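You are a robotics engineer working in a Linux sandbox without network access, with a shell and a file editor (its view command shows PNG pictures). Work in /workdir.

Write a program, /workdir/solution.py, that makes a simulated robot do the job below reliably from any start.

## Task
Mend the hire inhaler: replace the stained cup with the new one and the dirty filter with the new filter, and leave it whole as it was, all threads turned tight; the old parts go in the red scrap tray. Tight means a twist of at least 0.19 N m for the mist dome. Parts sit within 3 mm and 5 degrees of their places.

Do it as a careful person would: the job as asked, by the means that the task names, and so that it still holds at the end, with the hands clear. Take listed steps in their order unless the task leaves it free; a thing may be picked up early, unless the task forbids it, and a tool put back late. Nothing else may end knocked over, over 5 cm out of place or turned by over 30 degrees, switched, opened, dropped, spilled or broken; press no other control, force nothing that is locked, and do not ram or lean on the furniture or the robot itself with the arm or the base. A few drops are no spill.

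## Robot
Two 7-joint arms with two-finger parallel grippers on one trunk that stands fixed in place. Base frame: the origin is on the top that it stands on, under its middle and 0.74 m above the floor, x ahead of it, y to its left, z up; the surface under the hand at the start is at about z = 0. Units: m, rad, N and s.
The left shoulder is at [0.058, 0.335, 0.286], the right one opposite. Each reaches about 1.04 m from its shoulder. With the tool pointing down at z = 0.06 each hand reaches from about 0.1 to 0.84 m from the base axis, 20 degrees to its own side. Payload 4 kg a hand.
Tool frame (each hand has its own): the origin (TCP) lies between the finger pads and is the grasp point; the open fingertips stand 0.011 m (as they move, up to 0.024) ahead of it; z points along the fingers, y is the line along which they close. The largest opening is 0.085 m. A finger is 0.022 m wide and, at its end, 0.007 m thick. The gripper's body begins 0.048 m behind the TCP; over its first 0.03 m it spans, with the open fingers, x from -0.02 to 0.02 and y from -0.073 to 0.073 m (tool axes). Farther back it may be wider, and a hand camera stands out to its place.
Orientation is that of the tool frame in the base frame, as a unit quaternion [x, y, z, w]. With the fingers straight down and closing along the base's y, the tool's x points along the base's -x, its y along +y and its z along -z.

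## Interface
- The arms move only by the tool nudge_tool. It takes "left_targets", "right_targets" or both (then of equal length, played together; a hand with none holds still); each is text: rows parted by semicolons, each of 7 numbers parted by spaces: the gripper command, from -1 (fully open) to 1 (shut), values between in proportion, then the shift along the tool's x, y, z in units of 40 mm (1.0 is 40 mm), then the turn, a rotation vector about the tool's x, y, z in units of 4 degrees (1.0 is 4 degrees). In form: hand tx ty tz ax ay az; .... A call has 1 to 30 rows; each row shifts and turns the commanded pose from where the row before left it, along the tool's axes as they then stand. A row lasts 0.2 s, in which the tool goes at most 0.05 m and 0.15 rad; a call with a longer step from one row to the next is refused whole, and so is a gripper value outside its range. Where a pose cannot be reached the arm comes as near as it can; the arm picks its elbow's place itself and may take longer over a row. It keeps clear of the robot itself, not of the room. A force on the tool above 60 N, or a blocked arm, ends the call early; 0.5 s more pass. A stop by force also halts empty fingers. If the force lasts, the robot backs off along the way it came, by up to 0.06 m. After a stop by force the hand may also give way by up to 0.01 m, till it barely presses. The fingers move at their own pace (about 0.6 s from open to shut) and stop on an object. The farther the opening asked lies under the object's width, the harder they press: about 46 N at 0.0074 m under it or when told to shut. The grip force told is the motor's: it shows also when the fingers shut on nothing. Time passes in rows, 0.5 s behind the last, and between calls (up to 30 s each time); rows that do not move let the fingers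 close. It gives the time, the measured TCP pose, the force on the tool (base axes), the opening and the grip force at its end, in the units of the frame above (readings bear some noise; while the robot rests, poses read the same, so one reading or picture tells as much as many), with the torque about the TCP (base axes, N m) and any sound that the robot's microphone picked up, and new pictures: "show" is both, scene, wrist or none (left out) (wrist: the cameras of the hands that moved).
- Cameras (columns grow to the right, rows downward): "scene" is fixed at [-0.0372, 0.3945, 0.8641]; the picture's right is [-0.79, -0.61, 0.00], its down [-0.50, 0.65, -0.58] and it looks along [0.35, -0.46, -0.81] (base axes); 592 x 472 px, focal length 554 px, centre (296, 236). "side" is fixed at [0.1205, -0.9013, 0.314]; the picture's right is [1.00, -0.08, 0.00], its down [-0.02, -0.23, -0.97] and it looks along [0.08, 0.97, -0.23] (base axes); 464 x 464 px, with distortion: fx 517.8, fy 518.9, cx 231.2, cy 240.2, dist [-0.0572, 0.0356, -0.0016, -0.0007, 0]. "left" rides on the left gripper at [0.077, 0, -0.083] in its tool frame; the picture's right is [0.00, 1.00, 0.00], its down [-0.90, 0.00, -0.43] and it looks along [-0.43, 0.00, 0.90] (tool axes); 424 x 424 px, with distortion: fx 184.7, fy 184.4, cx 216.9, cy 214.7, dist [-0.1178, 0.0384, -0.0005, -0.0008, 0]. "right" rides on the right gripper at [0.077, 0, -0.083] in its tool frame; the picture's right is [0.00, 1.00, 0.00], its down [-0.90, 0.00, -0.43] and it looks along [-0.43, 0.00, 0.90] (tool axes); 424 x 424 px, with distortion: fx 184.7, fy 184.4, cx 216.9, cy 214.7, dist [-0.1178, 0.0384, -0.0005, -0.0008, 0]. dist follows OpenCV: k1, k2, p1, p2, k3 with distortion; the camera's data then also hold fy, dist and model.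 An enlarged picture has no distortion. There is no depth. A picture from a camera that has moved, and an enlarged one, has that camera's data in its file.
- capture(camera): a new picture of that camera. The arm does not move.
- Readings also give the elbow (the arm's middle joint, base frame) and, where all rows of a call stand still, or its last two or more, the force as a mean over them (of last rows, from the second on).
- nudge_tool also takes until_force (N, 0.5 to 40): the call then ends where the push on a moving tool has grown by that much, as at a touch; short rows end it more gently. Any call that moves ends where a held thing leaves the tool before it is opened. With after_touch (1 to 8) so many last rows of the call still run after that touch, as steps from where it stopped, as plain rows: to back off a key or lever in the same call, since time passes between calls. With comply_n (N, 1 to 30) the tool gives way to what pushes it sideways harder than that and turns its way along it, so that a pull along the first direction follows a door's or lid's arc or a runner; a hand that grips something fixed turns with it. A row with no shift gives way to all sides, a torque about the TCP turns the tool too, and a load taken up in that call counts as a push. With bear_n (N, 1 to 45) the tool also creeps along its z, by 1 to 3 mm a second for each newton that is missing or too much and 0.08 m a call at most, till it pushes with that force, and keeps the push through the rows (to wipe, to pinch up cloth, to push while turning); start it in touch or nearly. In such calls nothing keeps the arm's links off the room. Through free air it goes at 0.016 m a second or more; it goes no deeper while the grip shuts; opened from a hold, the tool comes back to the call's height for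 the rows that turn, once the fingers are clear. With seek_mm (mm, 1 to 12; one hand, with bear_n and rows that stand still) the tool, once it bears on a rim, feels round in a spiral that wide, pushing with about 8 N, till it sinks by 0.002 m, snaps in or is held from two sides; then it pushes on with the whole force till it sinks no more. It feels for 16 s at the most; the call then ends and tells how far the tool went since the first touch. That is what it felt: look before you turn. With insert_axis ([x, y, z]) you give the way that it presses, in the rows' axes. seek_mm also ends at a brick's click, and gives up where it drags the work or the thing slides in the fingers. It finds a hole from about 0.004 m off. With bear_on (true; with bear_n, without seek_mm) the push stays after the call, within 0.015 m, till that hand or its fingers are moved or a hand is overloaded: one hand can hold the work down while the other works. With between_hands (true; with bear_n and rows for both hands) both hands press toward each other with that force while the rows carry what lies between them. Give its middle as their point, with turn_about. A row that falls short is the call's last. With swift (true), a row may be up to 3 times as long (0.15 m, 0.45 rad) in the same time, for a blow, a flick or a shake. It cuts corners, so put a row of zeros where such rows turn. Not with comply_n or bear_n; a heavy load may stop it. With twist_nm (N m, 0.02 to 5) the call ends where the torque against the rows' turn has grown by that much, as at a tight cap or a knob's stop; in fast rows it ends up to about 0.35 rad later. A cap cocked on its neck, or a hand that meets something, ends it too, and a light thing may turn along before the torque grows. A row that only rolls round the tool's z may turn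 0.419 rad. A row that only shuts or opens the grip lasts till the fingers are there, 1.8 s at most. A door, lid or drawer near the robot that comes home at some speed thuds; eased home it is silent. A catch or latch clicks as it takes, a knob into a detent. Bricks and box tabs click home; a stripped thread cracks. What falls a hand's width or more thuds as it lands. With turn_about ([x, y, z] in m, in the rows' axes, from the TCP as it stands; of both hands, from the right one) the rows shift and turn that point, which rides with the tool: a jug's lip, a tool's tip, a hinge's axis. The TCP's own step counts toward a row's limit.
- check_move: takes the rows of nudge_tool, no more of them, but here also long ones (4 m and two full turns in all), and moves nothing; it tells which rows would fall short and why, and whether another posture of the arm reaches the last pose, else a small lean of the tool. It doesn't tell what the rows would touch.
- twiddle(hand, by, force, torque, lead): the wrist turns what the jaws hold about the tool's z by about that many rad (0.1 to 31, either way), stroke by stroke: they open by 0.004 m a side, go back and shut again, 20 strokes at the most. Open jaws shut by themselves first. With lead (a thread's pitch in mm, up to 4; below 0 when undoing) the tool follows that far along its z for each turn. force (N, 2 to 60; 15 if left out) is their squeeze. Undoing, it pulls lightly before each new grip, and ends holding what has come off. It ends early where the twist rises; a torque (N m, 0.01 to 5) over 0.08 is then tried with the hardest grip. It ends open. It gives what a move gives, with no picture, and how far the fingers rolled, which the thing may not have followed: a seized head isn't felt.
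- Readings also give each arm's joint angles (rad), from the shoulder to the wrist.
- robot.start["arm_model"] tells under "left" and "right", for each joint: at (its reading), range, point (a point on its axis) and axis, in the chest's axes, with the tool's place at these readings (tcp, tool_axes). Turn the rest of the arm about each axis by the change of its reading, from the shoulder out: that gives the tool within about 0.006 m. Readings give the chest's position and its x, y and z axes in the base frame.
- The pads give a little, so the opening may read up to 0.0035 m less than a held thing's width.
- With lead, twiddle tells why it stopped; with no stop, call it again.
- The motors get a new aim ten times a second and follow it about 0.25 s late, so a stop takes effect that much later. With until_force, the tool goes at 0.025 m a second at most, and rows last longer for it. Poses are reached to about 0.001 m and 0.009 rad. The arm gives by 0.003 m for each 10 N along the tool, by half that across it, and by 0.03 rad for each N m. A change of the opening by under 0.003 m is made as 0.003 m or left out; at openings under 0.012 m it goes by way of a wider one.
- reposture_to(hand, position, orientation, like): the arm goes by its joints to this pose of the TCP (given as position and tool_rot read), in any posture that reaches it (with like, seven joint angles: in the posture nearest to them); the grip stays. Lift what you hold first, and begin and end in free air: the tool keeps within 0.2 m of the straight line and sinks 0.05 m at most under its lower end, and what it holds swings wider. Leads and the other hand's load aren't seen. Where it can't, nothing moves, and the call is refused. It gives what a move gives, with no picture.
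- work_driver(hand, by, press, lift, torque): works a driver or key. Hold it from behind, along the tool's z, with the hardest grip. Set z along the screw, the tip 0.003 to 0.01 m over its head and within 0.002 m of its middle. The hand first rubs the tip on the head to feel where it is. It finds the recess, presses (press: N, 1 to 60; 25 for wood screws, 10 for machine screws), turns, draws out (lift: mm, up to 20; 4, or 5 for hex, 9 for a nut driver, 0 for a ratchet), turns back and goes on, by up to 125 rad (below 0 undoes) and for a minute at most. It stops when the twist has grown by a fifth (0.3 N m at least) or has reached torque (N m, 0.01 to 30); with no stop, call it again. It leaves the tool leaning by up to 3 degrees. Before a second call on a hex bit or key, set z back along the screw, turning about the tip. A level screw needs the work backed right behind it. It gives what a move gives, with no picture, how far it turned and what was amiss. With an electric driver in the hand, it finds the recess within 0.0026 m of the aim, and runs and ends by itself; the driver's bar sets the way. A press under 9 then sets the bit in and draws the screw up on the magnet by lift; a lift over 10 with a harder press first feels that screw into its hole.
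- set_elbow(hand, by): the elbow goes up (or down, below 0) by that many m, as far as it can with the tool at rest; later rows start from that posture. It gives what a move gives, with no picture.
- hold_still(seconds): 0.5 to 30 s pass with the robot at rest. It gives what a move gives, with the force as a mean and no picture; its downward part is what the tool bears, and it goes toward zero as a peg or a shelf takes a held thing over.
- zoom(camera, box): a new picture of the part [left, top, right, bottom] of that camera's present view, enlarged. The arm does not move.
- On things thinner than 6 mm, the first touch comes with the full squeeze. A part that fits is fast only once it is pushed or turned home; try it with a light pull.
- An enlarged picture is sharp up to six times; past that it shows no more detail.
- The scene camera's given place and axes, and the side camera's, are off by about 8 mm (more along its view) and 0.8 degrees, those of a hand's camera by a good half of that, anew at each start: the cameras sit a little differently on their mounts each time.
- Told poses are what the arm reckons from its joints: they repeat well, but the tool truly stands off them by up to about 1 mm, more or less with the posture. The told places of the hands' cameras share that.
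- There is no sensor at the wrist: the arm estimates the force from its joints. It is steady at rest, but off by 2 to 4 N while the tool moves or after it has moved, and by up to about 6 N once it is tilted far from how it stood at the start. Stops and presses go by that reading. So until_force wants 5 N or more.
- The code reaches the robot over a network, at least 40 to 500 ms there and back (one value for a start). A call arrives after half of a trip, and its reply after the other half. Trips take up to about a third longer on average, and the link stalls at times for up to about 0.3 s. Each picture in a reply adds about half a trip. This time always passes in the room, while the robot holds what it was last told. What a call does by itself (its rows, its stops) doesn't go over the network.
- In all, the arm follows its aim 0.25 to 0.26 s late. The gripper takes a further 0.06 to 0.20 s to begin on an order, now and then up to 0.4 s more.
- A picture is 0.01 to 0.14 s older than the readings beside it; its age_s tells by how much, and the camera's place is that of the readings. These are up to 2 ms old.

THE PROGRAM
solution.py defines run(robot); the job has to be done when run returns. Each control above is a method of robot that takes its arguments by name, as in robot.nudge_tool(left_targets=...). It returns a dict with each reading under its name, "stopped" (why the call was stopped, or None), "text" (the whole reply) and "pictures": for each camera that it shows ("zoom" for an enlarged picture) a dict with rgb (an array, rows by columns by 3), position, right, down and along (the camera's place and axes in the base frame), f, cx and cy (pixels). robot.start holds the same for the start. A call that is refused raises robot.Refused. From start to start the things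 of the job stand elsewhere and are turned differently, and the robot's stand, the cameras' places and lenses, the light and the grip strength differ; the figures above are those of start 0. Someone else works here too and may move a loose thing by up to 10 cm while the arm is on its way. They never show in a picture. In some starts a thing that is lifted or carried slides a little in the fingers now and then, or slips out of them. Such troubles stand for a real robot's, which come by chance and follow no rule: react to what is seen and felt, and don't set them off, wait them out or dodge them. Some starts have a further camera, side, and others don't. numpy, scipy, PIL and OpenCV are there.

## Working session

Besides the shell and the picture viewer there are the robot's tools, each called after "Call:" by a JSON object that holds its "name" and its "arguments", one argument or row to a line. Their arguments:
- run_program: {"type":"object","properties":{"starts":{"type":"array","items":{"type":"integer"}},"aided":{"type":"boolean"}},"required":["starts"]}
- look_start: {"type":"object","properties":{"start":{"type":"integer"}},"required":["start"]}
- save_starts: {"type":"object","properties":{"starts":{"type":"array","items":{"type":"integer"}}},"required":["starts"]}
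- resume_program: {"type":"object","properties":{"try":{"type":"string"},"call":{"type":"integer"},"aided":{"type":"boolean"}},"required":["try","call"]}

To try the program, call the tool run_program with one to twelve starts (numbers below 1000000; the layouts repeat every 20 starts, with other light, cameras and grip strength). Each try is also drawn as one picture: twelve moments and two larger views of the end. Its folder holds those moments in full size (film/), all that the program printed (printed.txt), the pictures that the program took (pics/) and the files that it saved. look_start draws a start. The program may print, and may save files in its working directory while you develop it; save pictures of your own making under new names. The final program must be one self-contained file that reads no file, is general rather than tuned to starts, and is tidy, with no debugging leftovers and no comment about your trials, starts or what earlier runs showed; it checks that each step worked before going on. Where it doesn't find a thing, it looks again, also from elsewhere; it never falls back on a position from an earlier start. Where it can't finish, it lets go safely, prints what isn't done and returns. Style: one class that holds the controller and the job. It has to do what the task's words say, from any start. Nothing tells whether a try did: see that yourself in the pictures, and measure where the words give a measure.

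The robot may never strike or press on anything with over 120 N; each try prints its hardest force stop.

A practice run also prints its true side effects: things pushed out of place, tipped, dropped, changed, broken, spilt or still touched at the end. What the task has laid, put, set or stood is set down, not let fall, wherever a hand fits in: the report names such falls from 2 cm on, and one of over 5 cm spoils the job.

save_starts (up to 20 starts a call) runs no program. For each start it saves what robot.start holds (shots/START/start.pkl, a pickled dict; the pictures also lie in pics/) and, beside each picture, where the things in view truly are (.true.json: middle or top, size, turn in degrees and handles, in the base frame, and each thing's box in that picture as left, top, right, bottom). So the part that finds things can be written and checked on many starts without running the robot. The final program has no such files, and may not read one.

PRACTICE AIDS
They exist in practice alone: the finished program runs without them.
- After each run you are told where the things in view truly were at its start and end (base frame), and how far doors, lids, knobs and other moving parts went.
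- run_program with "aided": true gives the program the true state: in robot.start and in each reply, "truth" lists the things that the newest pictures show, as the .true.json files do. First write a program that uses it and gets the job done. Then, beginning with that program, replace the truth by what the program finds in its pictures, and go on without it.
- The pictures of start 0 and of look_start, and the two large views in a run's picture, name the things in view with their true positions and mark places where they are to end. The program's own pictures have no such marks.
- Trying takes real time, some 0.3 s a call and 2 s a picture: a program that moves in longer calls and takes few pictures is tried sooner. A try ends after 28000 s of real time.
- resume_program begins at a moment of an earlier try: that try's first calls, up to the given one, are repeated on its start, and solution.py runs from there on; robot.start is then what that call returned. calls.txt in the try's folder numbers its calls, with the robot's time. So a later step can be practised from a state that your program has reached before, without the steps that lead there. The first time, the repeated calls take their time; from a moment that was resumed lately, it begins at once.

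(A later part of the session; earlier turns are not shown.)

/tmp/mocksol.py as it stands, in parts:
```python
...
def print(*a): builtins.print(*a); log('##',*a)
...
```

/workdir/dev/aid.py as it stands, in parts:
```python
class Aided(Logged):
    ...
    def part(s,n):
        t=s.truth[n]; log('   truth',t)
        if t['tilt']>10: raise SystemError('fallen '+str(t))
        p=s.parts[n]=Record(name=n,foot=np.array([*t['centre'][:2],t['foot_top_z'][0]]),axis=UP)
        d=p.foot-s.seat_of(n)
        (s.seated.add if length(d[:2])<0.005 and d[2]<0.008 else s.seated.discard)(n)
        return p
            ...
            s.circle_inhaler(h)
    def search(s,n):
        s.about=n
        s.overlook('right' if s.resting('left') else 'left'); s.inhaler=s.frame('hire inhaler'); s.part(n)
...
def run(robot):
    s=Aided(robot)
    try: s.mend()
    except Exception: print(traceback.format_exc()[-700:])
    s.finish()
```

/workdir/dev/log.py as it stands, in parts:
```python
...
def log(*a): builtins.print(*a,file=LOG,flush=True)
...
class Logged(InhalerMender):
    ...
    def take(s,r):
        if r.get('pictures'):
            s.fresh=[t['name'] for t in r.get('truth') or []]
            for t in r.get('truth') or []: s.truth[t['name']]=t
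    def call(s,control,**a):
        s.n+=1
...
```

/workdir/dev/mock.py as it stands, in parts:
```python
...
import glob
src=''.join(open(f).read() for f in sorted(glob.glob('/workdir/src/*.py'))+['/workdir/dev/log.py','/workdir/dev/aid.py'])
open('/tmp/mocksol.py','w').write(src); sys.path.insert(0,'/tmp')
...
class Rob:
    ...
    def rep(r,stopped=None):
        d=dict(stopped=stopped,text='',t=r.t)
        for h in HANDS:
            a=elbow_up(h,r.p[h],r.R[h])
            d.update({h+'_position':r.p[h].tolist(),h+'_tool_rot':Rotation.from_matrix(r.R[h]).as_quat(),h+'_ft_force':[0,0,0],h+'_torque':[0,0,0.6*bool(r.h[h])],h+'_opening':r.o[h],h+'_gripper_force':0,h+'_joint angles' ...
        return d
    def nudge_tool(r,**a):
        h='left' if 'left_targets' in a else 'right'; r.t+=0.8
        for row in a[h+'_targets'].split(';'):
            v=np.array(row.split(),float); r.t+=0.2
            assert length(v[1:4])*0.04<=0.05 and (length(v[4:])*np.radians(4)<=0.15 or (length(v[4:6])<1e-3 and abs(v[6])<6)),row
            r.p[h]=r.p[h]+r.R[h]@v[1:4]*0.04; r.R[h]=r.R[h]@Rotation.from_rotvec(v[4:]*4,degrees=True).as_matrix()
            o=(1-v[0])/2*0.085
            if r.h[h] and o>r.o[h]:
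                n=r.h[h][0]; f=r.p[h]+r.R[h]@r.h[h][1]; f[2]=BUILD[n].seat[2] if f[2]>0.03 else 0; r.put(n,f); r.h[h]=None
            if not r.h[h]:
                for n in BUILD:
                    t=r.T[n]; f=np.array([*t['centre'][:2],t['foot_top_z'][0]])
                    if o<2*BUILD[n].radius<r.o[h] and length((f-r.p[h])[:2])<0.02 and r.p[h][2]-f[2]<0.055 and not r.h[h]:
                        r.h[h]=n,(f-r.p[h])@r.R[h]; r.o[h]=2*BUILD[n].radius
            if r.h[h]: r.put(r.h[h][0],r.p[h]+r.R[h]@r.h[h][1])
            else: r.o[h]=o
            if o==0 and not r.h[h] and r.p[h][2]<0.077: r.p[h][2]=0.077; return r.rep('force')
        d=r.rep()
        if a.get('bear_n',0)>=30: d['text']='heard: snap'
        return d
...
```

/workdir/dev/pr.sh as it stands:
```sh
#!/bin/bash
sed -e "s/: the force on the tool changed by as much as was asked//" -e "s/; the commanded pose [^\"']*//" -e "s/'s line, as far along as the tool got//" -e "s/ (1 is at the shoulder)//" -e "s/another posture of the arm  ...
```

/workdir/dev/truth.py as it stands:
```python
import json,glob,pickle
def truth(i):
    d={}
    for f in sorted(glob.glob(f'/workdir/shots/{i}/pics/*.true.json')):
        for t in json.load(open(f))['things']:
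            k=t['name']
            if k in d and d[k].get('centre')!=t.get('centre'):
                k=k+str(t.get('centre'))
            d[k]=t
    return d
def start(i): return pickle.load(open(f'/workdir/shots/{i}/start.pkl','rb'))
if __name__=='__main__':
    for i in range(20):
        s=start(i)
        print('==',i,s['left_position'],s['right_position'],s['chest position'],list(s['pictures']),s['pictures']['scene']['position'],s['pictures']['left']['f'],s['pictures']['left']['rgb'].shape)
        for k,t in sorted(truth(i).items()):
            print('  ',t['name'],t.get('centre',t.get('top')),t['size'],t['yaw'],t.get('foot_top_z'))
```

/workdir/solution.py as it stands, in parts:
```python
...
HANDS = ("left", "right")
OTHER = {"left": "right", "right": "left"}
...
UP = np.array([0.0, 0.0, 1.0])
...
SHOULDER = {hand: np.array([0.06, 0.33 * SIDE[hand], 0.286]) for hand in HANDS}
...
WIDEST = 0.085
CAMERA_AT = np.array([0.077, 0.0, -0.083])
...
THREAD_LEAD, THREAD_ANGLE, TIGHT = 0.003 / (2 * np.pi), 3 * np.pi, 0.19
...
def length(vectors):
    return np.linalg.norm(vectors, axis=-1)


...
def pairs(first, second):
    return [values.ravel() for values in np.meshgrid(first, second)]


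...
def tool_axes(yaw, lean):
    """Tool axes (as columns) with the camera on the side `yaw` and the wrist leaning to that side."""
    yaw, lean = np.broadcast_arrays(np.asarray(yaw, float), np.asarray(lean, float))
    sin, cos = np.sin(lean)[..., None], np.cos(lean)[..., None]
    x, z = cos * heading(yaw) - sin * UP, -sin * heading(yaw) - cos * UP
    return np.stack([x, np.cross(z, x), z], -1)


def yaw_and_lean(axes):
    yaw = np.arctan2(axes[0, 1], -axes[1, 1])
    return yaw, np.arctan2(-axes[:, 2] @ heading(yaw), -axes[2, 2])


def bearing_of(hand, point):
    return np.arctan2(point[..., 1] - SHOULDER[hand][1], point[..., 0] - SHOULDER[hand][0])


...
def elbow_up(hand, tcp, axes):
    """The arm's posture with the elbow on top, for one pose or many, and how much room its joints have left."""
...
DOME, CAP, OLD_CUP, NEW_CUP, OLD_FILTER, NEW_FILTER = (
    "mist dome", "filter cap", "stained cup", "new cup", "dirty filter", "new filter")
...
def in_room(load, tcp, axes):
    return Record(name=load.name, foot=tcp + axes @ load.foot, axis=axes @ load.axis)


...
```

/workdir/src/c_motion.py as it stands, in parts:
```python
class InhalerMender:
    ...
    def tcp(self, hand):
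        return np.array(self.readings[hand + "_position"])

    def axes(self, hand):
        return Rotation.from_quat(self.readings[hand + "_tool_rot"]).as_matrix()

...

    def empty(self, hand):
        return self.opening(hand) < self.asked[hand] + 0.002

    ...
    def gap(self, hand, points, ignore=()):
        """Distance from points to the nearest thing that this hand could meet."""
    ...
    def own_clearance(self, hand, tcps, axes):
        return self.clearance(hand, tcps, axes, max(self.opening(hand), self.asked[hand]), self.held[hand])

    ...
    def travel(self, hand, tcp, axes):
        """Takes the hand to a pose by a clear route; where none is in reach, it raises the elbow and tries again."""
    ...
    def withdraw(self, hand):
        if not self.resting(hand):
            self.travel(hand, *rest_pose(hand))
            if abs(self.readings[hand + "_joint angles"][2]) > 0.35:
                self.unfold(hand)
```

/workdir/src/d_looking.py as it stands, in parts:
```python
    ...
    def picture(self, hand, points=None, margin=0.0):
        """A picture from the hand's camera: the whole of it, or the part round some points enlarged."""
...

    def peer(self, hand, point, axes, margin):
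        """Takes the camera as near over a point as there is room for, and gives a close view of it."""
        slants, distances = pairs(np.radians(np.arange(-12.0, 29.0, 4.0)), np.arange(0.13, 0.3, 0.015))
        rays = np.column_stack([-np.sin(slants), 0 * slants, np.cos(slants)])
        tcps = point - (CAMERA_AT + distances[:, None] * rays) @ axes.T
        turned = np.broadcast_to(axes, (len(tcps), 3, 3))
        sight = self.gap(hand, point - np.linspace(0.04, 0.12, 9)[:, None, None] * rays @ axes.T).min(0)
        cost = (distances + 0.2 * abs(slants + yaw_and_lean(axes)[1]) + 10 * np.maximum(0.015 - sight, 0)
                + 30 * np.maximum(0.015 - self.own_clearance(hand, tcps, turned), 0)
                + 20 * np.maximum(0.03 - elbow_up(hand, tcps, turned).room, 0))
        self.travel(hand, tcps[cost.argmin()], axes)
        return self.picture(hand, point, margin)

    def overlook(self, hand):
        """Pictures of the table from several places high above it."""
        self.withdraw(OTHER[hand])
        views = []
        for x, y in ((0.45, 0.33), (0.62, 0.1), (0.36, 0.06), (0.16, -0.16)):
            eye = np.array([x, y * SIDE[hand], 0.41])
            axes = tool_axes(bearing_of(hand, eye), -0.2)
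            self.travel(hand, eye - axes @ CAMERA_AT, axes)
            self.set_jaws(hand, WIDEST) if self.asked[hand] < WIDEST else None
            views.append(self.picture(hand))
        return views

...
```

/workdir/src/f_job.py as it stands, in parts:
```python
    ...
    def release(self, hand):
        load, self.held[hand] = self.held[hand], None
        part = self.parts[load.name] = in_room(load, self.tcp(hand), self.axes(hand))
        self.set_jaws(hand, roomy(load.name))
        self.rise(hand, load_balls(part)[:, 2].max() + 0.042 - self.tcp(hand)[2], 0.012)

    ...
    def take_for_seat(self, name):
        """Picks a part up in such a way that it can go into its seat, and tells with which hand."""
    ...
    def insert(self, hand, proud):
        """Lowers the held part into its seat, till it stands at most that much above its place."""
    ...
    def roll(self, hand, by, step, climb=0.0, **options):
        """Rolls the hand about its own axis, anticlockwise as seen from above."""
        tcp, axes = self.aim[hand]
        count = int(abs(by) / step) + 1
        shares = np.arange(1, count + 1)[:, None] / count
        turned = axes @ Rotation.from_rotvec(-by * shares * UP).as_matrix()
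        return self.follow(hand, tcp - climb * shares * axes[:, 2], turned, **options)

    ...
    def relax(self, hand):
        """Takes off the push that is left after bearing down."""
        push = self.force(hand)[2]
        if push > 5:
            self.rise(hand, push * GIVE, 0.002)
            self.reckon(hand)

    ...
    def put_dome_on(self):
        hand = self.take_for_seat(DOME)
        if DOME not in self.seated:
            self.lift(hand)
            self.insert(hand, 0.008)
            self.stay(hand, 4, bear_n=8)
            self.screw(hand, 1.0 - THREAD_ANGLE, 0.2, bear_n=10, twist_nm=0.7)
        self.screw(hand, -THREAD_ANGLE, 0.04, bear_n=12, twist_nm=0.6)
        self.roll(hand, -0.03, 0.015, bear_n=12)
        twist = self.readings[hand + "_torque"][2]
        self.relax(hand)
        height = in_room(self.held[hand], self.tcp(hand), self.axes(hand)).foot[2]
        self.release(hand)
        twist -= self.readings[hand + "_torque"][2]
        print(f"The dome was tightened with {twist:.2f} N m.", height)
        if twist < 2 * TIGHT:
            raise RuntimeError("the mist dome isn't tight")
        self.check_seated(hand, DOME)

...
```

```bash
cd /workdir && W=190 dev/pr.sh runs/021_start43/log.txt | grep -v picture | grep -B6 -A3 -E "SLID|slipped" | cut -c1-200 | head -60
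```

```text
203 fit/take_for_seat/grasp/set_jaws t=323 r p=[ 0.3036 -0.0074  0.048 ] y=0.2 l=-0.2 F=[0.7, 0.3, 1.8] T=0.02 o=0.0347 gf=17.6 q=[0.7, 0.6, -0.3, 2.0, 0.3, 0.6, -1.2]  
   inhand new cup [-0.     -0.0005  0.    ] 0
205 fit/lift/lift/rise t=324 r p=[ 0.3039 -0.007   0.0602] y=0.2 l=-0.2 F=[-0.6, -0.8, -1.2] T=0.0 o=0.0347 gf=17.5 q=[0.7, 0.6, -0.3, 2.0, 0.3, 0.6, -1.2]  
207 fit/insert/peer/travel t=329 r p=[0.1816 0.0036 0.1357] y=69.6 l=-0.1 F=[-0.9, 1.7, 1.1] T=0.12 o=0.0343 gf=17.2 q=[0.7, 0.5, -0.7, 2.0, 0.4, 0.8, -0.4]  
   truth {'name': 'hire inhaler', 'centre': [0.202, 0.031, 0.037], 'yaw': -91.0, 'tilt': 0, 'foot_top_z': [0.0, 0.074]}
   inhand new cup [ 0.0002  0.0003 -0.0053] 0
## SLID new cup [ 0.0002  0.0003 -0.0053] 0
211 fit/insert/travel t=332 r p=[0.2079 0.0755 0.1293] y=69.6 l=-0.3 F=[-0.1, 0.1, -0.2] T=-0.07 o=0.0343 gf=17.0 q=[0.8, 0.6, -0.7, 1.8, 0.5, 0.9, -0.4]  
212 fit/insert t=333 r p=[0.2073 0.0753 0.1243] y=70.2 l=-0.4 F=[0.3, 0.3, 1.6] T=-0.02 o=0.0343 gf=17.1 q=[0.8, 0.6, -0.7, 1.8, 0.5, 0.9, -0.4]  
213 fit/insert t=334 r p=[0.2077 0.0754 0.1194] y=70.2 l=-0.3 F=[-1.0, 0.1, 2.4] T=0.09 o=0.0343 gf=17.7 q=[0.8, 0.6, -0.7, 1.8, 0.5, 0.9, -0.4]  
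--
322 fit/take_for_seat/grasp/set_jaws t=510 r p=[0.083  0.224  0.0406] y=-39.9 l=14.7 F=[-0.9, 0.8, 2.0] T=0.07 o=0.0133 gf=20.5 q=[1.2, 0.8, -0.3, 1.6, -0.0, 0.6, -2.1]  
   inhand new filter [0.     0.0005 0.    ] 1
324 fit/lift/lift/rise t=512 r p=[0.0832 0.224  0.0529] y=-39.9 l=14.7 F=[-1.1, 0.2, -1.3] T=-0.02 o=0.0133 gf=20.6 q=[1.2, 0.8, -0.3, 1.6, -0.0, 0.6, -2.1]  
326 fit/insert/peer/travel t=518 r p=[ 0.1613 -0.1066  0.1326] y=59.7 l=14.7 F=[-1.9, -0.6, 0.2] T=0.04 o=0.0133 gf=20.3 q=[0.5, 0.4, -0.8, 2.2, 0.3, 0.9, -0.5]  
   truth {'name': 'hire inhaler', 'centre': [0.202, 0.031, 0.037], 'yaw': -91.0, 'tilt': 0, 'foot_top_z': [0.0, 0.074]}
   inhand new filter [0.0005 0.0003 0.0019] 0
## SLID new filter [0.0005 0.0003 0.0019] 0
330 fit/insert/travel t=520 r p=[ 0.2083 -0.0249  0.1182] y=59.9 l=14.8 F=[0.7, 0.5, 1.4] T=0.0 o=0.0133 gf=20.7 q=[0.6, 0.6, -0.7, 1.9, 0.4, 1.1, -0.5]  
331 fit/insert t=521 r p=[ 0.2085 -0.0246  0.1132] y=60.1 l=14.9 F=[0.6, 1.4, 1.2] T=0.11 o=0.0133 gf=19.8 q=[0.6, 0.6, -0.7, 1.9, 0.4, 1.0, -0.5]  
332 fit/insert t=522 r p=[ 0.2082 -0.0249  0.109 ] y=60.1 l=15.0 F=[-0.1, 1.8, 1.4] T=0.05 o=0.0133 gf=20.7 q=[0.6, 0.7, -0.7, 1.9, 0.4, 1.0, -0.5]  
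--
354 put_cap_on/take_for_seat/grasp/lower t=544 r p=[ 0.377  -0.0482  0.0279] y=39.9 l=-0.1 F=[-1.4, 0.9, 1.8] T=0.17 o=0.0472 gf=0.1 q=[0.4, 0.7, -0.4, 1.9, 0.5, 0.6, -0.5] {uf: 7} 
355 put_cap_on/take_for_seat/grasp/lower/ease t=545 r p=[ 0.3773 -0.0483  0.0284] y=39.9 l=-0.2 F=[-1.4, 0.8, 2.0] T=0.18 o=0.0472 gf=0.1 q=[0.4, 0.7, -0.4, 1.9, 0.5, 0.6, -0.5]  
356 put_cap_on/take_for_seat/grasp/set_jaws t=547 r p=[ 0.377  -0.0484  0.0284] y=39.9 l=-0.2 F=[-1.7, 0.6, 0.7] T=0.14 o=0.0331 gf=35.9 q=[0.4, 0.7, -0.4, 1.9, 0.5, 0.6, -0.5]  
   inhand filter cap [ 0.     -0.0003 -0.0005] 0
358 put_cap_on/lift/lift/rise t=548 r p=[ 0.3767 -0.0485  0.0395] y=39.9 l=-0.2 F=[-0.2, -0.7, -2.4] T=0.15 o=0.0331 gf=36.9 q=[0.4, 0.7, -0.5, 1.9, 0.5, 0.6, -0.5]  
360 put_cap_on/insert/peer/travel t=551 r p=[ 0.2861 -0.0523  0.1563] y=47.9 l=-0.4 F=[-0.3, -0.2, 1.0] T=0.07 o=0.0 gf=29.0 q=[0.4, 0.4, -0.7, 2.0, 0.3, 0.8, -0.4]  ['heard: thud', 'stopped
## Trouble: the filter cap slipped out of the fingers.
362 put_cap_on/take_for_seat/overlook/travel t=555 r p=[ 0.3911 -0.3304  0.3134] y=0.2 l=-11.6 F=[-0.9, 2.6, 0.1] T=-0.09 o=0.0 gf=29.5 q=[-0.3, -0.1, -0.3, 1.9, -0.0, 1.1, 0.1]  
363 put_cap_on/take_for_seat/overlook/set_jaws t=557 r p=[ 0.3912 -0.3302  0.3136] y=-0.1 l=-11.5 F=[-1.5, 2.9, 0.0] T=-0.06 o=0.085 gf=0.0 q=[-0.3, -0.1, -0.3, 1.9, -0.0, 1.1, 0.0]  
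366 put_cap_on/take_for_seat/overlook/travel t=561 r p=[ 0.5652 -0.1215  0.313 ] y=22.3 l=-11.3 F=[-0.4, 0.4, 1.9] T=-0.05 o=0.085 gf=0.1 q=[0.1, 0.5, -0.5, 1.3, 0.2, 1.2, -0.2]  
```

View /workdir/runs/021_start43/film.png

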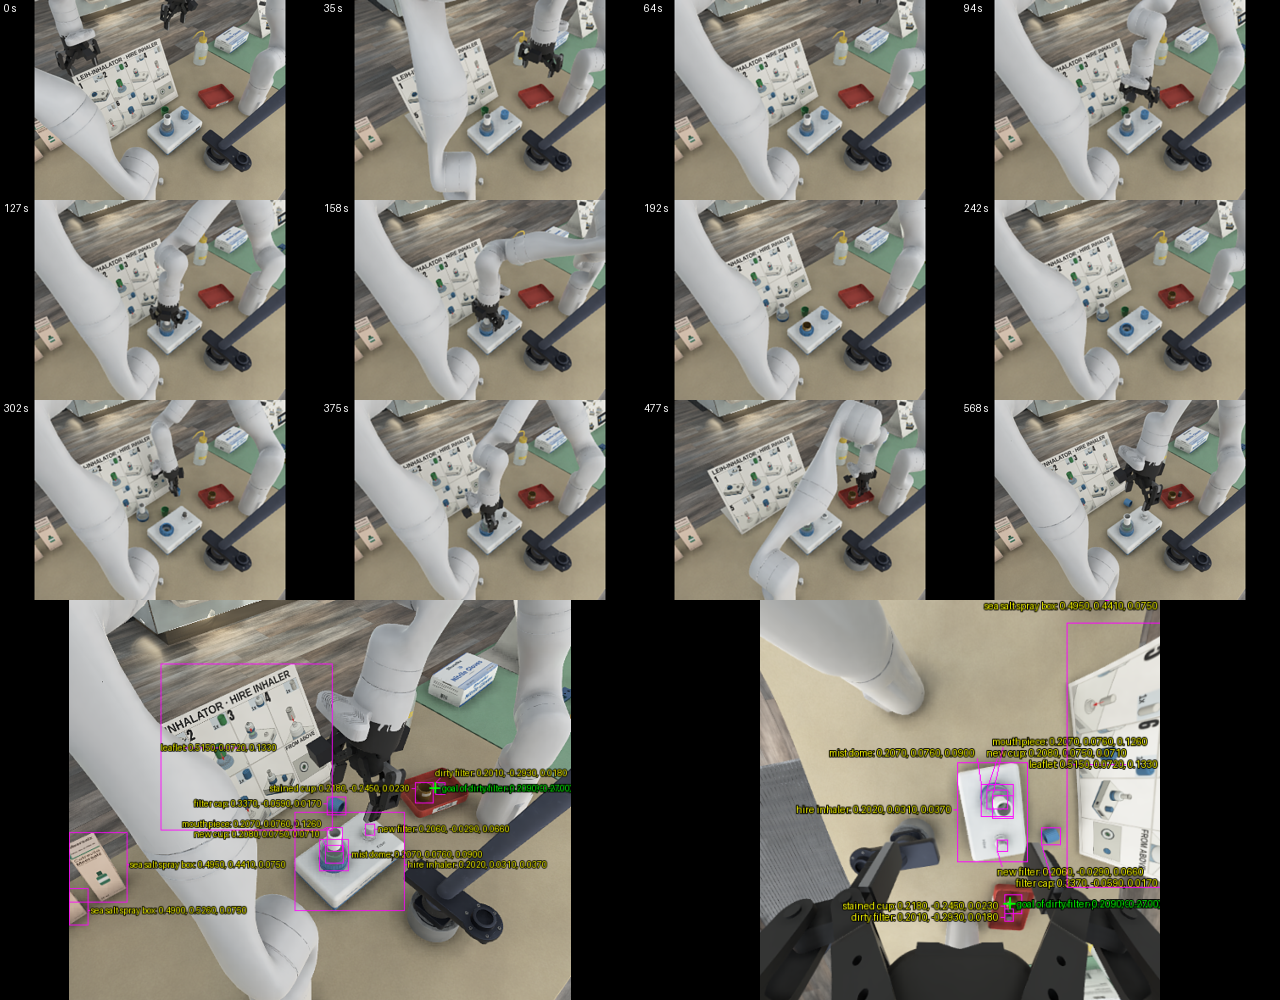

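```bash
cd /workdir && cat > dev/views.py <<'E'
import sys,pickle,glob,numpy as np,cv2
def load(run): return pickle.load(open(glob.glob(f'/workdir/runs/{run}/views.pkl')[0],'rb'))
def mont(ims,cols,size,out,labels=None):
    rows=(len(ims)+cols-1)//cols; M=np.zeros((rows*size,cols*size,3),np.uint8)
    for i,im in enumerate(ims):
        if im.ndim==2: im=np.dstack([im]*3)
        t=cv2.resize(np.ascontiguousarray(im.astype(np.uint8)),(size,size),interpolation=cv2.INTER_AREA)
        if labels: cv2.putText(t,str(labels[i]),(3,12),0,0.4,(0,0,0),2); cv2.putText(t,str(labels[i]),(3,12),0,0.4,(255,255,0),1)
        M[i//cols*size:(i//cols+1)*size,i%cols*size:(i%cols+1)*size]=t
    cv2.imwrite(out,M[...,::-1])
E
python3 - <<'E'
import sys; sys.path.insert(0,'/workdir/dev')
from views import *
for run in ['020_start21','020_start23','021_start41','021_start43','021_start50','021_start29']:
    V=load(run); last={}
    for i,v in enumerate(V):
        for k,t in v['truth'].items():
            if k in('leaflet','hire inhaler','scrap tray','wash bottle') and abs(t['centre'][1])<0.5:
                c=np.array(t['centre'])
                if k in last and np.linalg.norm(c-last[k])>0.004: print(run,i,v['who'],k,last[k],c,V[i-1]['view'].tcp,v['view'].tcp)
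                last[k]=c
V=load('021_start43'); print(len(V))
mont([v['view'].rgb for v in V[:42]],7,220,'/tmp/a.png',[f"{i} {v['who'].split('/')[-3:-1]}" for i,v in enumerate(V)])
mont([v['view'].rgb for v in V[42:]],7,220,'/tmp/b.png',[f"{i} {v['who'].split('/')[-3:-1]}" for i,v in enumerate(V)][42:])
E
```

```text
020_start23 25 scrap/aim_at/examine/peer leaflet [0.445 0.069 0.133] [0.485 0.069 0.133] [0.3098 0.0205 0.0964] [0.1671 0.1457 0.1438]
021_start43 25 scrap/aim_at/examine/peer leaflet [0.445 0.069 0.133] [0.497 0.062 0.133] [0.3103 0.0203 0.0961] [0.1665 0.1432 0.137 ]
021_start43 70 put_cap_on/take_for_seat/search/overlook leaflet [0.497 0.062 0.133] [0.515 0.072 0.133] [ 0.3154 -0.0999  0.3132] [0.1477 0.1026 0.3134]
71
```

View /tmp/a.png

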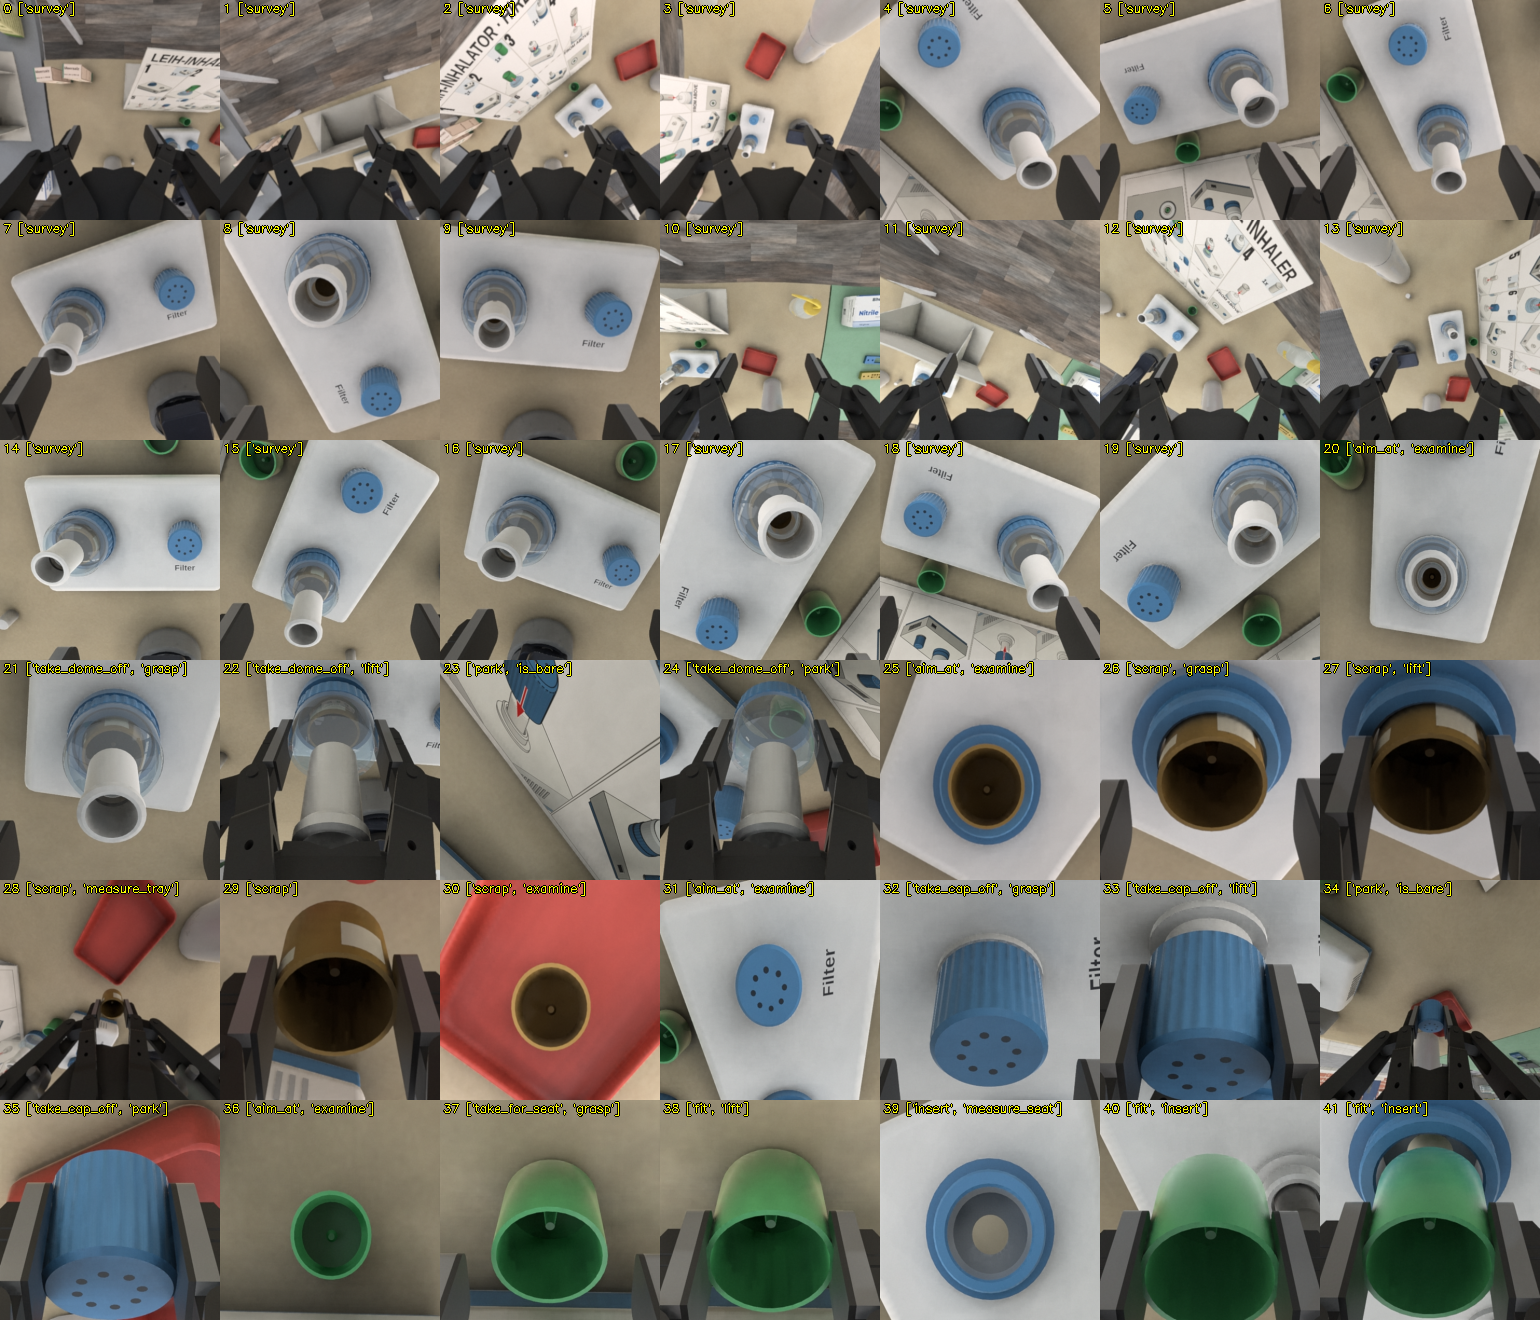

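View /tmp/b.png

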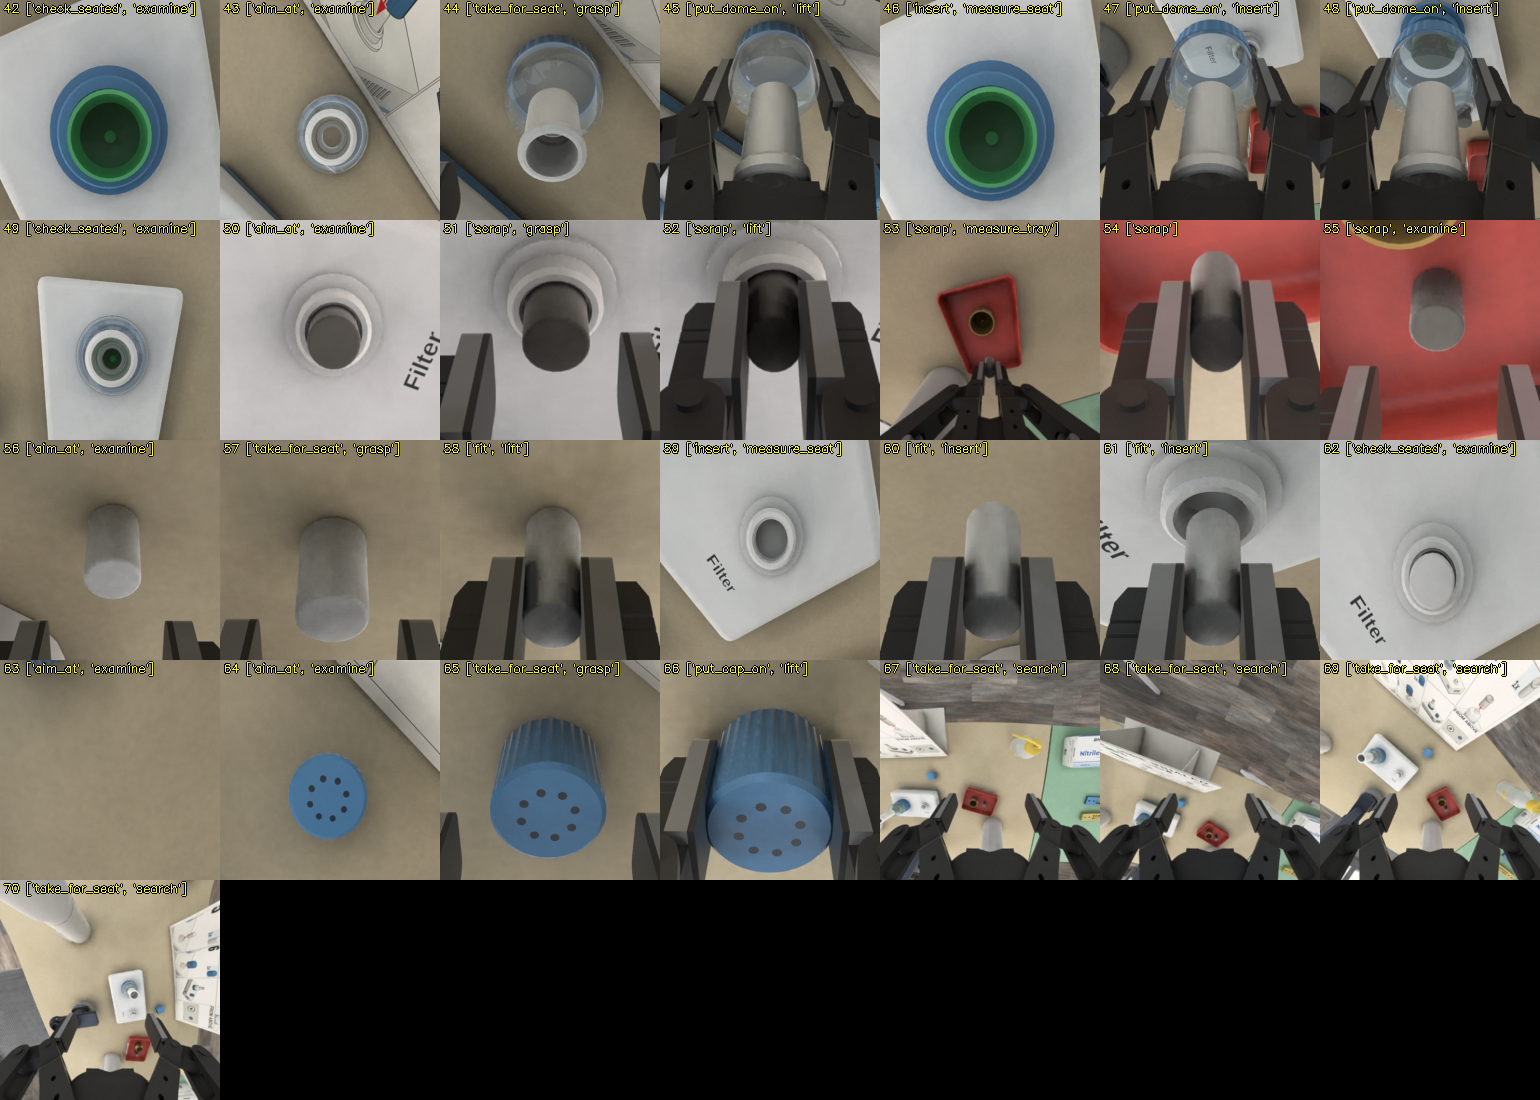

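```bash
cd /workdir && W=170 dev/pr.sh runs/021_start43/log.txt | grep -E "park|truth.*filter cap" | grep -v picture | cut -c1-190; python3 - <<'E'
import sys; sys.path.insert(0,'/workdir/dev')
from views import *
V=load('021_start43')
for i,v in enumerate(V):
    if 'leaflet' in v['fresh'] and i>17: print(i,v['truth']['leaflet']['centre'],v['truth']['leaflet']['yaw'],end='; ')
print(V[23]['points'],V[23]['view'].position,V[23]['view'].tcp)
E
```

```text
   truth {'name': 'filter cap', 'centre': [0.206, -0.029, 0.071], 'yaw': -91.0, 'tilt': 0, 'foot_top_z': [0.055, 0.086]}
   truth {'name': 'filter cap', 'centre': [0.206, -0.029, 0.071], 'yaw': -91.0, 'tilt': 0, 'foot_top_z': [0.055, 0.086]}
105 take_dome_off/park/peer/travel t=171 r p=[0.3103 0.0203 0.0961] y=49.5 l=0.0 F=[-0.5, 1.0, 1.0] T=0.0 o=0.0558 gf=36.7 q=[1.3, 0.6, 0.5, 1.9, -0.4, 0.8, 0.3]  
109 take_dome_off/park/set_down/travel t=174 r p=[0.3608 0.08   0.0779] y=50.1 l=0.1 F=[-0.8, 1.4, 1.5] T=0.2 o=0.0558 gf=36.9 q=[1.2, 0.8, 0.5, 1.6, -0.4, 0.9, 0.3]  
110 take_dome_off/park/set_down t=175 r p=[0.3599 0.0806 0.0695] y=50.1 l=0.1 F=[-1.8, 2.0, 0.8] T=0.13 o=0.0558 gf=36.6 q=[1.2, 0.8, 0.5, 1.6, -0.4, 0.9, 0.3]  
111 take_dome_off/park/set_down/lower t=178 r p=[0.3606 0.0796 0.038 ] y=50.1 l=0.1 F=[-1.0, -1.2, 0.8] T=0.12 o=0.0558 gf=36.6 q=[1.2, 0.8, 0.5, 1.6, -0.5, 0.8, 0.3] {uf
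112 take_dome_off/park/set_down/lower/gives_way t=179 r p=[0.3608 0.0801 0.038 ] y=50.1 l=0.1 F=[-2.1, -1.7, 4.9] T=0.07 o=0.0558 gf=36.4 q=[1.2, 0.8, 0.5, 1.6, -0.5, 0.8
113 take_dome_off/park/set_down/lower/ease t=180 r p=[0.3601 0.0795 0.038 ] y=50.1 l=0.1 F=[-1.2, 0.1, 0.2] T=0.02 o=0.0558 gf=36.8 q=[1.2, 0.8, 0.5, 1.6, -0.5, 0.8, 0.3]
114 take_dome_off/park/set_down/release/set_jaws t=181 r p=[0.3602 0.08   0.038 ] y=50.1 l=0.1 F=[-1.8, -0.1, 0.6] T=0.03 o=0.0706 gf=0.0 q=[1.2, 0.8, 0.5, 1.6, -0.5, 0.8
115 take_dome_off/park/set_down/release/rise t=184 r p=[0.3603 0.0799 0.1264] y=50.1 l=0.1 F=[-1.0, -0.1, -0.3] T=-0.09 o=0.0706 gf=0.1 q=[1.2, 0.7, 0.5, 1.6, -0.4, 1.0, 
   truth {'name': 'filter cap', 'centre': [0.206, -0.029, 0.071], 'yaw': -91.0, 'tilt': 0, 'foot_top_z': [0.055, 0.086]}
182 take_cap_off/park/peer/travel t=298 r p=[ 0.2712 -0.1779  0.0881] y=39.9 l=15.0 F=[-1.6, 0.3, 1.9] T=0.06 o=0.0335 gf=36.9 q=[0.2, 0.5, -0.5, 2.2, 0.3, 0.8, -0.3]  
186 take_cap_off/park/set_down/travel t=301 r p=[ 0.3429 -0.1172  0.0678] y=39.9 l=15.1 F=[-0.1, -0.9, -0.4] T=0.15 o=0.0335 gf=37.7 q=[0.3, 0.7, -0.5, 1.9, 0.4, 0.9, -0.
187 take_cap_off/park/set_down t=302 r p=[ 0.3432 -0.1171  0.06  ] y=39.9 l=15.1 F=[1.2, -0.2, 0.9] T=0.08 o=0.0335 gf=37.1 q=[0.3, 0.7, -0.5, 1.9, 0.4, 0.9, -0.3]  
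188 take_cap_off/park/set_down/lower t=305 r p=[ 0.3427 -0.1171  0.0282] y=39.9 l=15.0 F=[-0.4, -0.2, 1.1] T=0.04 o=0.0335 gf=37.0 q=[0.4, 0.8, -0.4, 1.9, 0.4, 0.8, -0.4]
189 take_cap_off/park/set_down/lower/gives_way t=306 r p=[ 0.3427 -0.1171  0.0281] y=39.9 l=14.9 F=[-1.6, -1.1, 7.9] T=0.04 o=0.0335 gf=36.6 q=[0.4, 0.8, -0.4, 1.9, 0.4, 
190 take_cap_off/park/set_down/lower/ease t=308 r p=[ 0.3427 -0.1171  0.0282] y=39.8 l=15.0 F=[-0.2, -0.2, 0.7] T=0.04 o=0.0335 gf=36.7 q=[0.4, 0.8, -0.4, 1.9, 0.4, 0.8, 
191 take_cap_off/park/set_down/release/set_jaws t=309 r p=[ 0.3427 -0.1171  0.0281] y=39.8 l=15.0 F=[-0.1, -0.1, 0.3] T=0.04 o=0.0472 gf=0.1 q=[0.4, 0.8, -0.4, 1.9, 0.4, 
192 take_cap_off/park/set_down/release/rise t=310 r p=[ 0.3434 -0.117   0.0729] y=39.9 l=14.7 F=[-0.3, 0.8, -0.6] T=0.02 o=0.0472 gf=0.0 q=[0.3, 0.7, -0.5, 1.9, 0.4, 0.9,
   truth {'name': 'filter cap', 'centre': [0.377, -0.048, 0.016], 'yaw': 54.0, 'tilt': 0, 'foot_top_z': [0.0, 0.031]}
   truth {'name': 'filter cap', 'centre': [0.377, -0.048, 0.016], 'yaw': 54.0, 'tilt': 0, 'foot_top_z': [0.0, 0.031]}
   truth {'name': 'filter cap', 'centre': [0.337, -0.059, 0.017], 'yaw': 102.0, 'tilt': 90, 'foot_top_z': [-0.006, 0.04]}
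18 [0.396, 0.849, 0.133] 179.0; 19 [0.396, 0.849, 0.133] 179.0; 20 [0.396, 0.849, 0.133] 179.0; 21 [0.396, 0.849, 0.133] 179.0; 22 [0.396, 0.849, 0.133] 179.0; 23 [0.396, 0.849, 0.133] 179.0; 24 [0.396, 0.849, 0.133] 179.0; 25 [0.497, 0.062, 0.133] -90.0; 26 [0.497, 0.062, 0.133] -90.0; 27 [0.497, 0.062, 0.133] -90.0; 28 [0.497, 0.062, 0.133] -90.0; 29 [0.497, 0.062, 0.133] -90.0; 30 [0.497, 0.062, 0.133] -90.0; 31 [0.396, 0.849, 0.133] 179.0; 32 [0.396, 0.849, 0.133] 179.0; 33 [0.497, 0.062, 0.133] -90.0; 34 [0.396, 0.849, 0.133] 179.0; 35 [0.396, 0.849, 0.133] 179.0; 36 [0.396, 0.849, 0.133] 179.0; 37 [0.396, 0.849, 0.133] 179.0; 38 [0.396, 0.849, 0.133] 179.0; 39 [0.396, 0.849, 0.133] 179.0; 40 [0.396, 0.849, 0.133] 179.0; 41 [0.396, 0.849, 0.133] 179.0; 42 [0.396, 0.849, 0.133] 179.0; 43 [0.396, 0.849, 0.133] 179.0; 44 [0.396, 0.849, 0.133] 179.0; 45 [0.396, 0.849, 0.133] 179.0; 46 [0.396, 0.849, 0.133] 179.0; 47 [0.396, 0.849, 0.133] 179.0; 48 [0.396, 0.849, 0.133] 179.0; 49 [0.396, 0.849, 0.133] 179.0; 50 [0.497, 0.062, 0.133] -90.0; 51 [0.497, 0.062, 0.133] -90.0; 52 [0.497, 0.062, 0.133] -90.0; 56 [0.396, 0.849, 0.133] 179.0; 57 [0.396, 0.849, 0.133] 179.0; 58 [0.396, 0.849, 0.133] 179.0; 59 [0.396, 0.849, 0.133] 179.0; 60 [0.396, 0.849, 0.133] 179.0; 61 [0.396, 0.849, 0.133] 179.0; 62 [0.396, 0.849, 0.133] 179.0; 63 [0.396, 0.849, 0.133] 179.0; 64 [0.396, 0.849, 0.133] 179.0; 65 [0.396, 0.849, 0.133] 179.0; 66 [0.396, 0.849, 0.133] 179.0; 67 [0.396, 0.849, 0.133] 179.0; 68 [0.396, 0.849, 0.133] 179.0; 69 [0.396, 0.849, 0.133] 179.0; 70 [0.515, 0.072, 0.133] -89.0; [0.36 0.08 0.02] [0.3611 0.078  0.179 ] [0.3103 0.0203 0.0961]
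```

```bash
cd /workdir && python3 - <<'E'
p='dev/log.py'; s=open(p).read()
s=s.replace("""            for t in r.get('truth') or []: s.truth[t['name']]=t""","""            for t in r.get('truth') or []:
                if t['name']!='leaflet' or np.hypot(*t['centre'][:2])<0.78: s.truth[t['name']]=t""")
open(p,'w').write(s)
p='src/d_looking.py'; s=open(p).read()
a=s.index('    def peer('); b=s.index('    def overlook')
s=s[:a]+'''    def vantage(self, hand, point, axes, slope=0.0):
        """The place from which the camera sees a point best, as near as there is room for and that far from the vertical."""
        slants, distances = pairs(np.radians(np.arange(-12.0, 29.0, 4.0)), np.arange(0.13, 0.45, 0.02))
        rays = np.column_stack([-np.sin(slants), 0 * slants, np.cos(slants)])
        tcps = point - (CAMERA_AT + distances[:, None] * rays) @ axes.T
        turned = np.broadcast_to(axes, (len(tcps), 3, 3))
        sight = self.gap(hand, point - np.linspace(0.04, 0.12, 9)[:, None, None] * rays @ axes.T).min(0)
        cost = (distances + 0.2 * abs(slants + yaw_and_lean(axes)[1] - slope) + 10 * np.maximum(0.015 - sight, 0)
                + 30 * np.maximum(0.015 - self.own_clearance(hand, tcps, turned), 0)
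                + 20 * np.maximum(0.03 - elbow_up(hand, tcps, turned).room, 0))
        return Record(cost=cost.min(), tcp=tcps[cost.argmin()], axes=axes)

    def peer(self, hand, point, axes, margin):
        """A close view of a point from above."""
        self.travel(hand, self.vantage(hand, point, axes).tcp, axes)
        return self.picture(hand, point, margin)

    def walk_round(self, hand, point, margin):
        """Close, slanting views of a point from three sides."""
        self.withdraw(OTHER[hand])
        self.asked[hand], views = WIDEST, []
        for side in bearing_of(hand, point) + np.array([-2.0, 0.0, 2.0]):
            options = tool_axes(*pairs(side + np.array([0, -0.3, 0.3, -0.6, 0.6]), [0.25, 0.0, -0.25]))
            best = min((self.vantage(hand, point + 0.02 * UP, axes, 0.6) for axes in options), key=lambda place: round(place.cost, 2))
            self.travel(hand, best.tcp, best.axes)
            views.append(self.picture(hand, point, margin))
        return views

'''+s[b:]
open(p,'w').write(s)
p='src/f_job.py'; s=open(p).read()
s=s.replace('''        self.roll(hand, -0.03, 0.015, bear_n=12)
        twist = self.readings[hand + "_torque"][2]
        self.relax(hand)
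        height = in_room(self.held[hand], self.tcp(hand), self.axes(hand)).foot[2]
        self.release(hand)
        twist -= self.readings[hand + "_torque"][2]
        print(f"The dome was tightened with {twist:.2f} N m.", height)
''','''        for _ in range(5):
            self.roll(hand, -0.02, 0.011, bear_n=12)
            twist = self.twist(hand)
            if twist > idle + 3 * TIGHT:
                break
        self.relax(hand)
        self.release(hand)
        twist -= max(idle, self.twist(hand))
        print(f"The mist dome took a twist of {twist:.2f} N m.")
''').replace('''        hand = self.take_for_seat(DOME)
''','''        hand = self.take_for_seat(DOME)
        idle = self.twist(hand)
''')
open(p,'w').write(s)
p='src/c_motion.py'; s=open(p).read()
s=s.replace('''    def empty(self, hand):''','''    def twist(self, hand):
        return self.readings[hand + "_torque"][2]

    def empty(self, hand):''')
open(p,'w').write(s)
p='dev/aid.py'; s=open(p).read()
s=s.replace("""        if t['tilt']>10: raise""","""        if t['tilt']>10: s.round(n); raise""")
s=s.replace("""    def search(s,n):""","""        for n in (NEW_CUP,NEW_FILTER): s.round(n)
    def round(s,n):
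        s.about=n; c=np.array(s.truth[n]['centre']); h=min(HANDS,key=lambda h:abs(length((c-SHOULDER[h])[:2])-0.46))
        s.walk_round(h,c,0.06)
    def search(s,n):""")
s=s.replace("""        p=s.parts[n]=Record(name=n""","""        if n in s.parts and length(s.parts[n].foot[:2]-t['centre'][:2])>0.005: print('MOVED',n,s.parts[n].foot,t['centre'])
        p=s.parts[n]=Record(name=n""")
s=s.replace("print(traceback.format_exc()[-700:])","print(traceback.format_exc()[-200:]); log(traceback.format_exc())")
open(p,'w').write(s)
E
python3 - <<'E'
import sys; sys.path.insert(0,'/workdir/dev')
from truth import *
import numpy as np
print([[round(float(np.hypot(*t['centre'][:2])),2) for t in truth(i).values() if t['name']=='leaflet'] for i in range(20)])
E
python3 dev/mock.py 1 3 10| uniq | cut -c1-150; cat src/*.py dev/log.py dev/aid.py > solution.py
```

```text
[[0.53], [0.6], [0.53], [0.45], [0.55], [0.58], [0.59], [0.55], [0.57], [0.64], [0.39], [0.63], [0.58], [0.48], [0.57], [0.6], [0.61], [0.57], [0.52], [0.58]]
== 1
The mist dome took a twist of 0.00 N m.
Trouble: the mist dome isn't tight.
The mist dome took a twist of 0.00 N m.
Trouble: the mist dome isn't tight.
The mist dome took a twist of 0.00 N m.
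Trouble: the mist dome isn't tight.
The mist dome took a twist of 0.00 N m.
Trouble: the mist dome isn't tight.
The mist dome took a twist of 0.00 N m.
Trouble: the mist dome isn't tight.
The mist dome took a twist of 0.00 N m.
Trouble: the mist dome isn't tight.
Not done: screwing the mist dome on; putting the dirty filter in the tray; fitting the new filter; pressing the filter cap on.
robot 886 cpu 8
== 3
The mist dome took a twist of 0.00 N m.
Trouble: the mist dome isn't tight.
The mist dome took a twist of 0.00 N m.
Trouble: the mist dome isn't tight.
The mist dome took a twist of 0.00 N m.
Trouble: the mist dome isn't tight.
The mist dome took a twist of 0.00 N m.
Trouble: the mist dome isn't tight.
The mist dome took a twist of 0.00 N m.
Trouble: the mist dome isn't tight.
The mist dome took a twist of 0.00 N m.
Trouble: the mist dome isn't tight.
Not done: screwing the mist dome on; putting the dirty filter in the tray; fitting the new filter; pressing the filter cap on.
robot 915 cpu 12
== 10
The mist dome took a twist of 0.00 N m.
Trouble: the mist dome isn't tight.
The mist dome took a twist of 0.00 N m.
Trouble: the mist dome isn't tight.
The mist dome took a twist of 0.00 N m.
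Trouble: the mist dome isn't tight.
The mist dome took a twist of 0.00 N m.
Trouble: the mist dome isn't tight.
The mist dome took a twist of 0.00 N m.
Trouble: the mist dome isn't tight.
The mist dome took a twist of 0.00 N m.
Trouble: the mist dome isn't tight.
Not done: screwing the mist dome on; putting the dirty filter in the tray; fitting the new filter; pressing the filter cap on.
robot 902 cpu 10
```

```bash
cd /workdir && sed -i "s/\[0,0,0.6\*bool(r.h\[h\])\]/[0,0,0]/; s/        if a.get('bear_n',0)>=30: d\['text'\]='heard: snap'/&\n        if a.get('bear_n')==12: d[h+'_torque']=[0,0,0.7]/" dev/mock.py && python3 dev/mock.py 1 | uniq | cut -c1-150
```

```text
== 1
The mist dome took a twist of 0.70 N m.
The inhaler is mended.
robot 512 cpu 10
```

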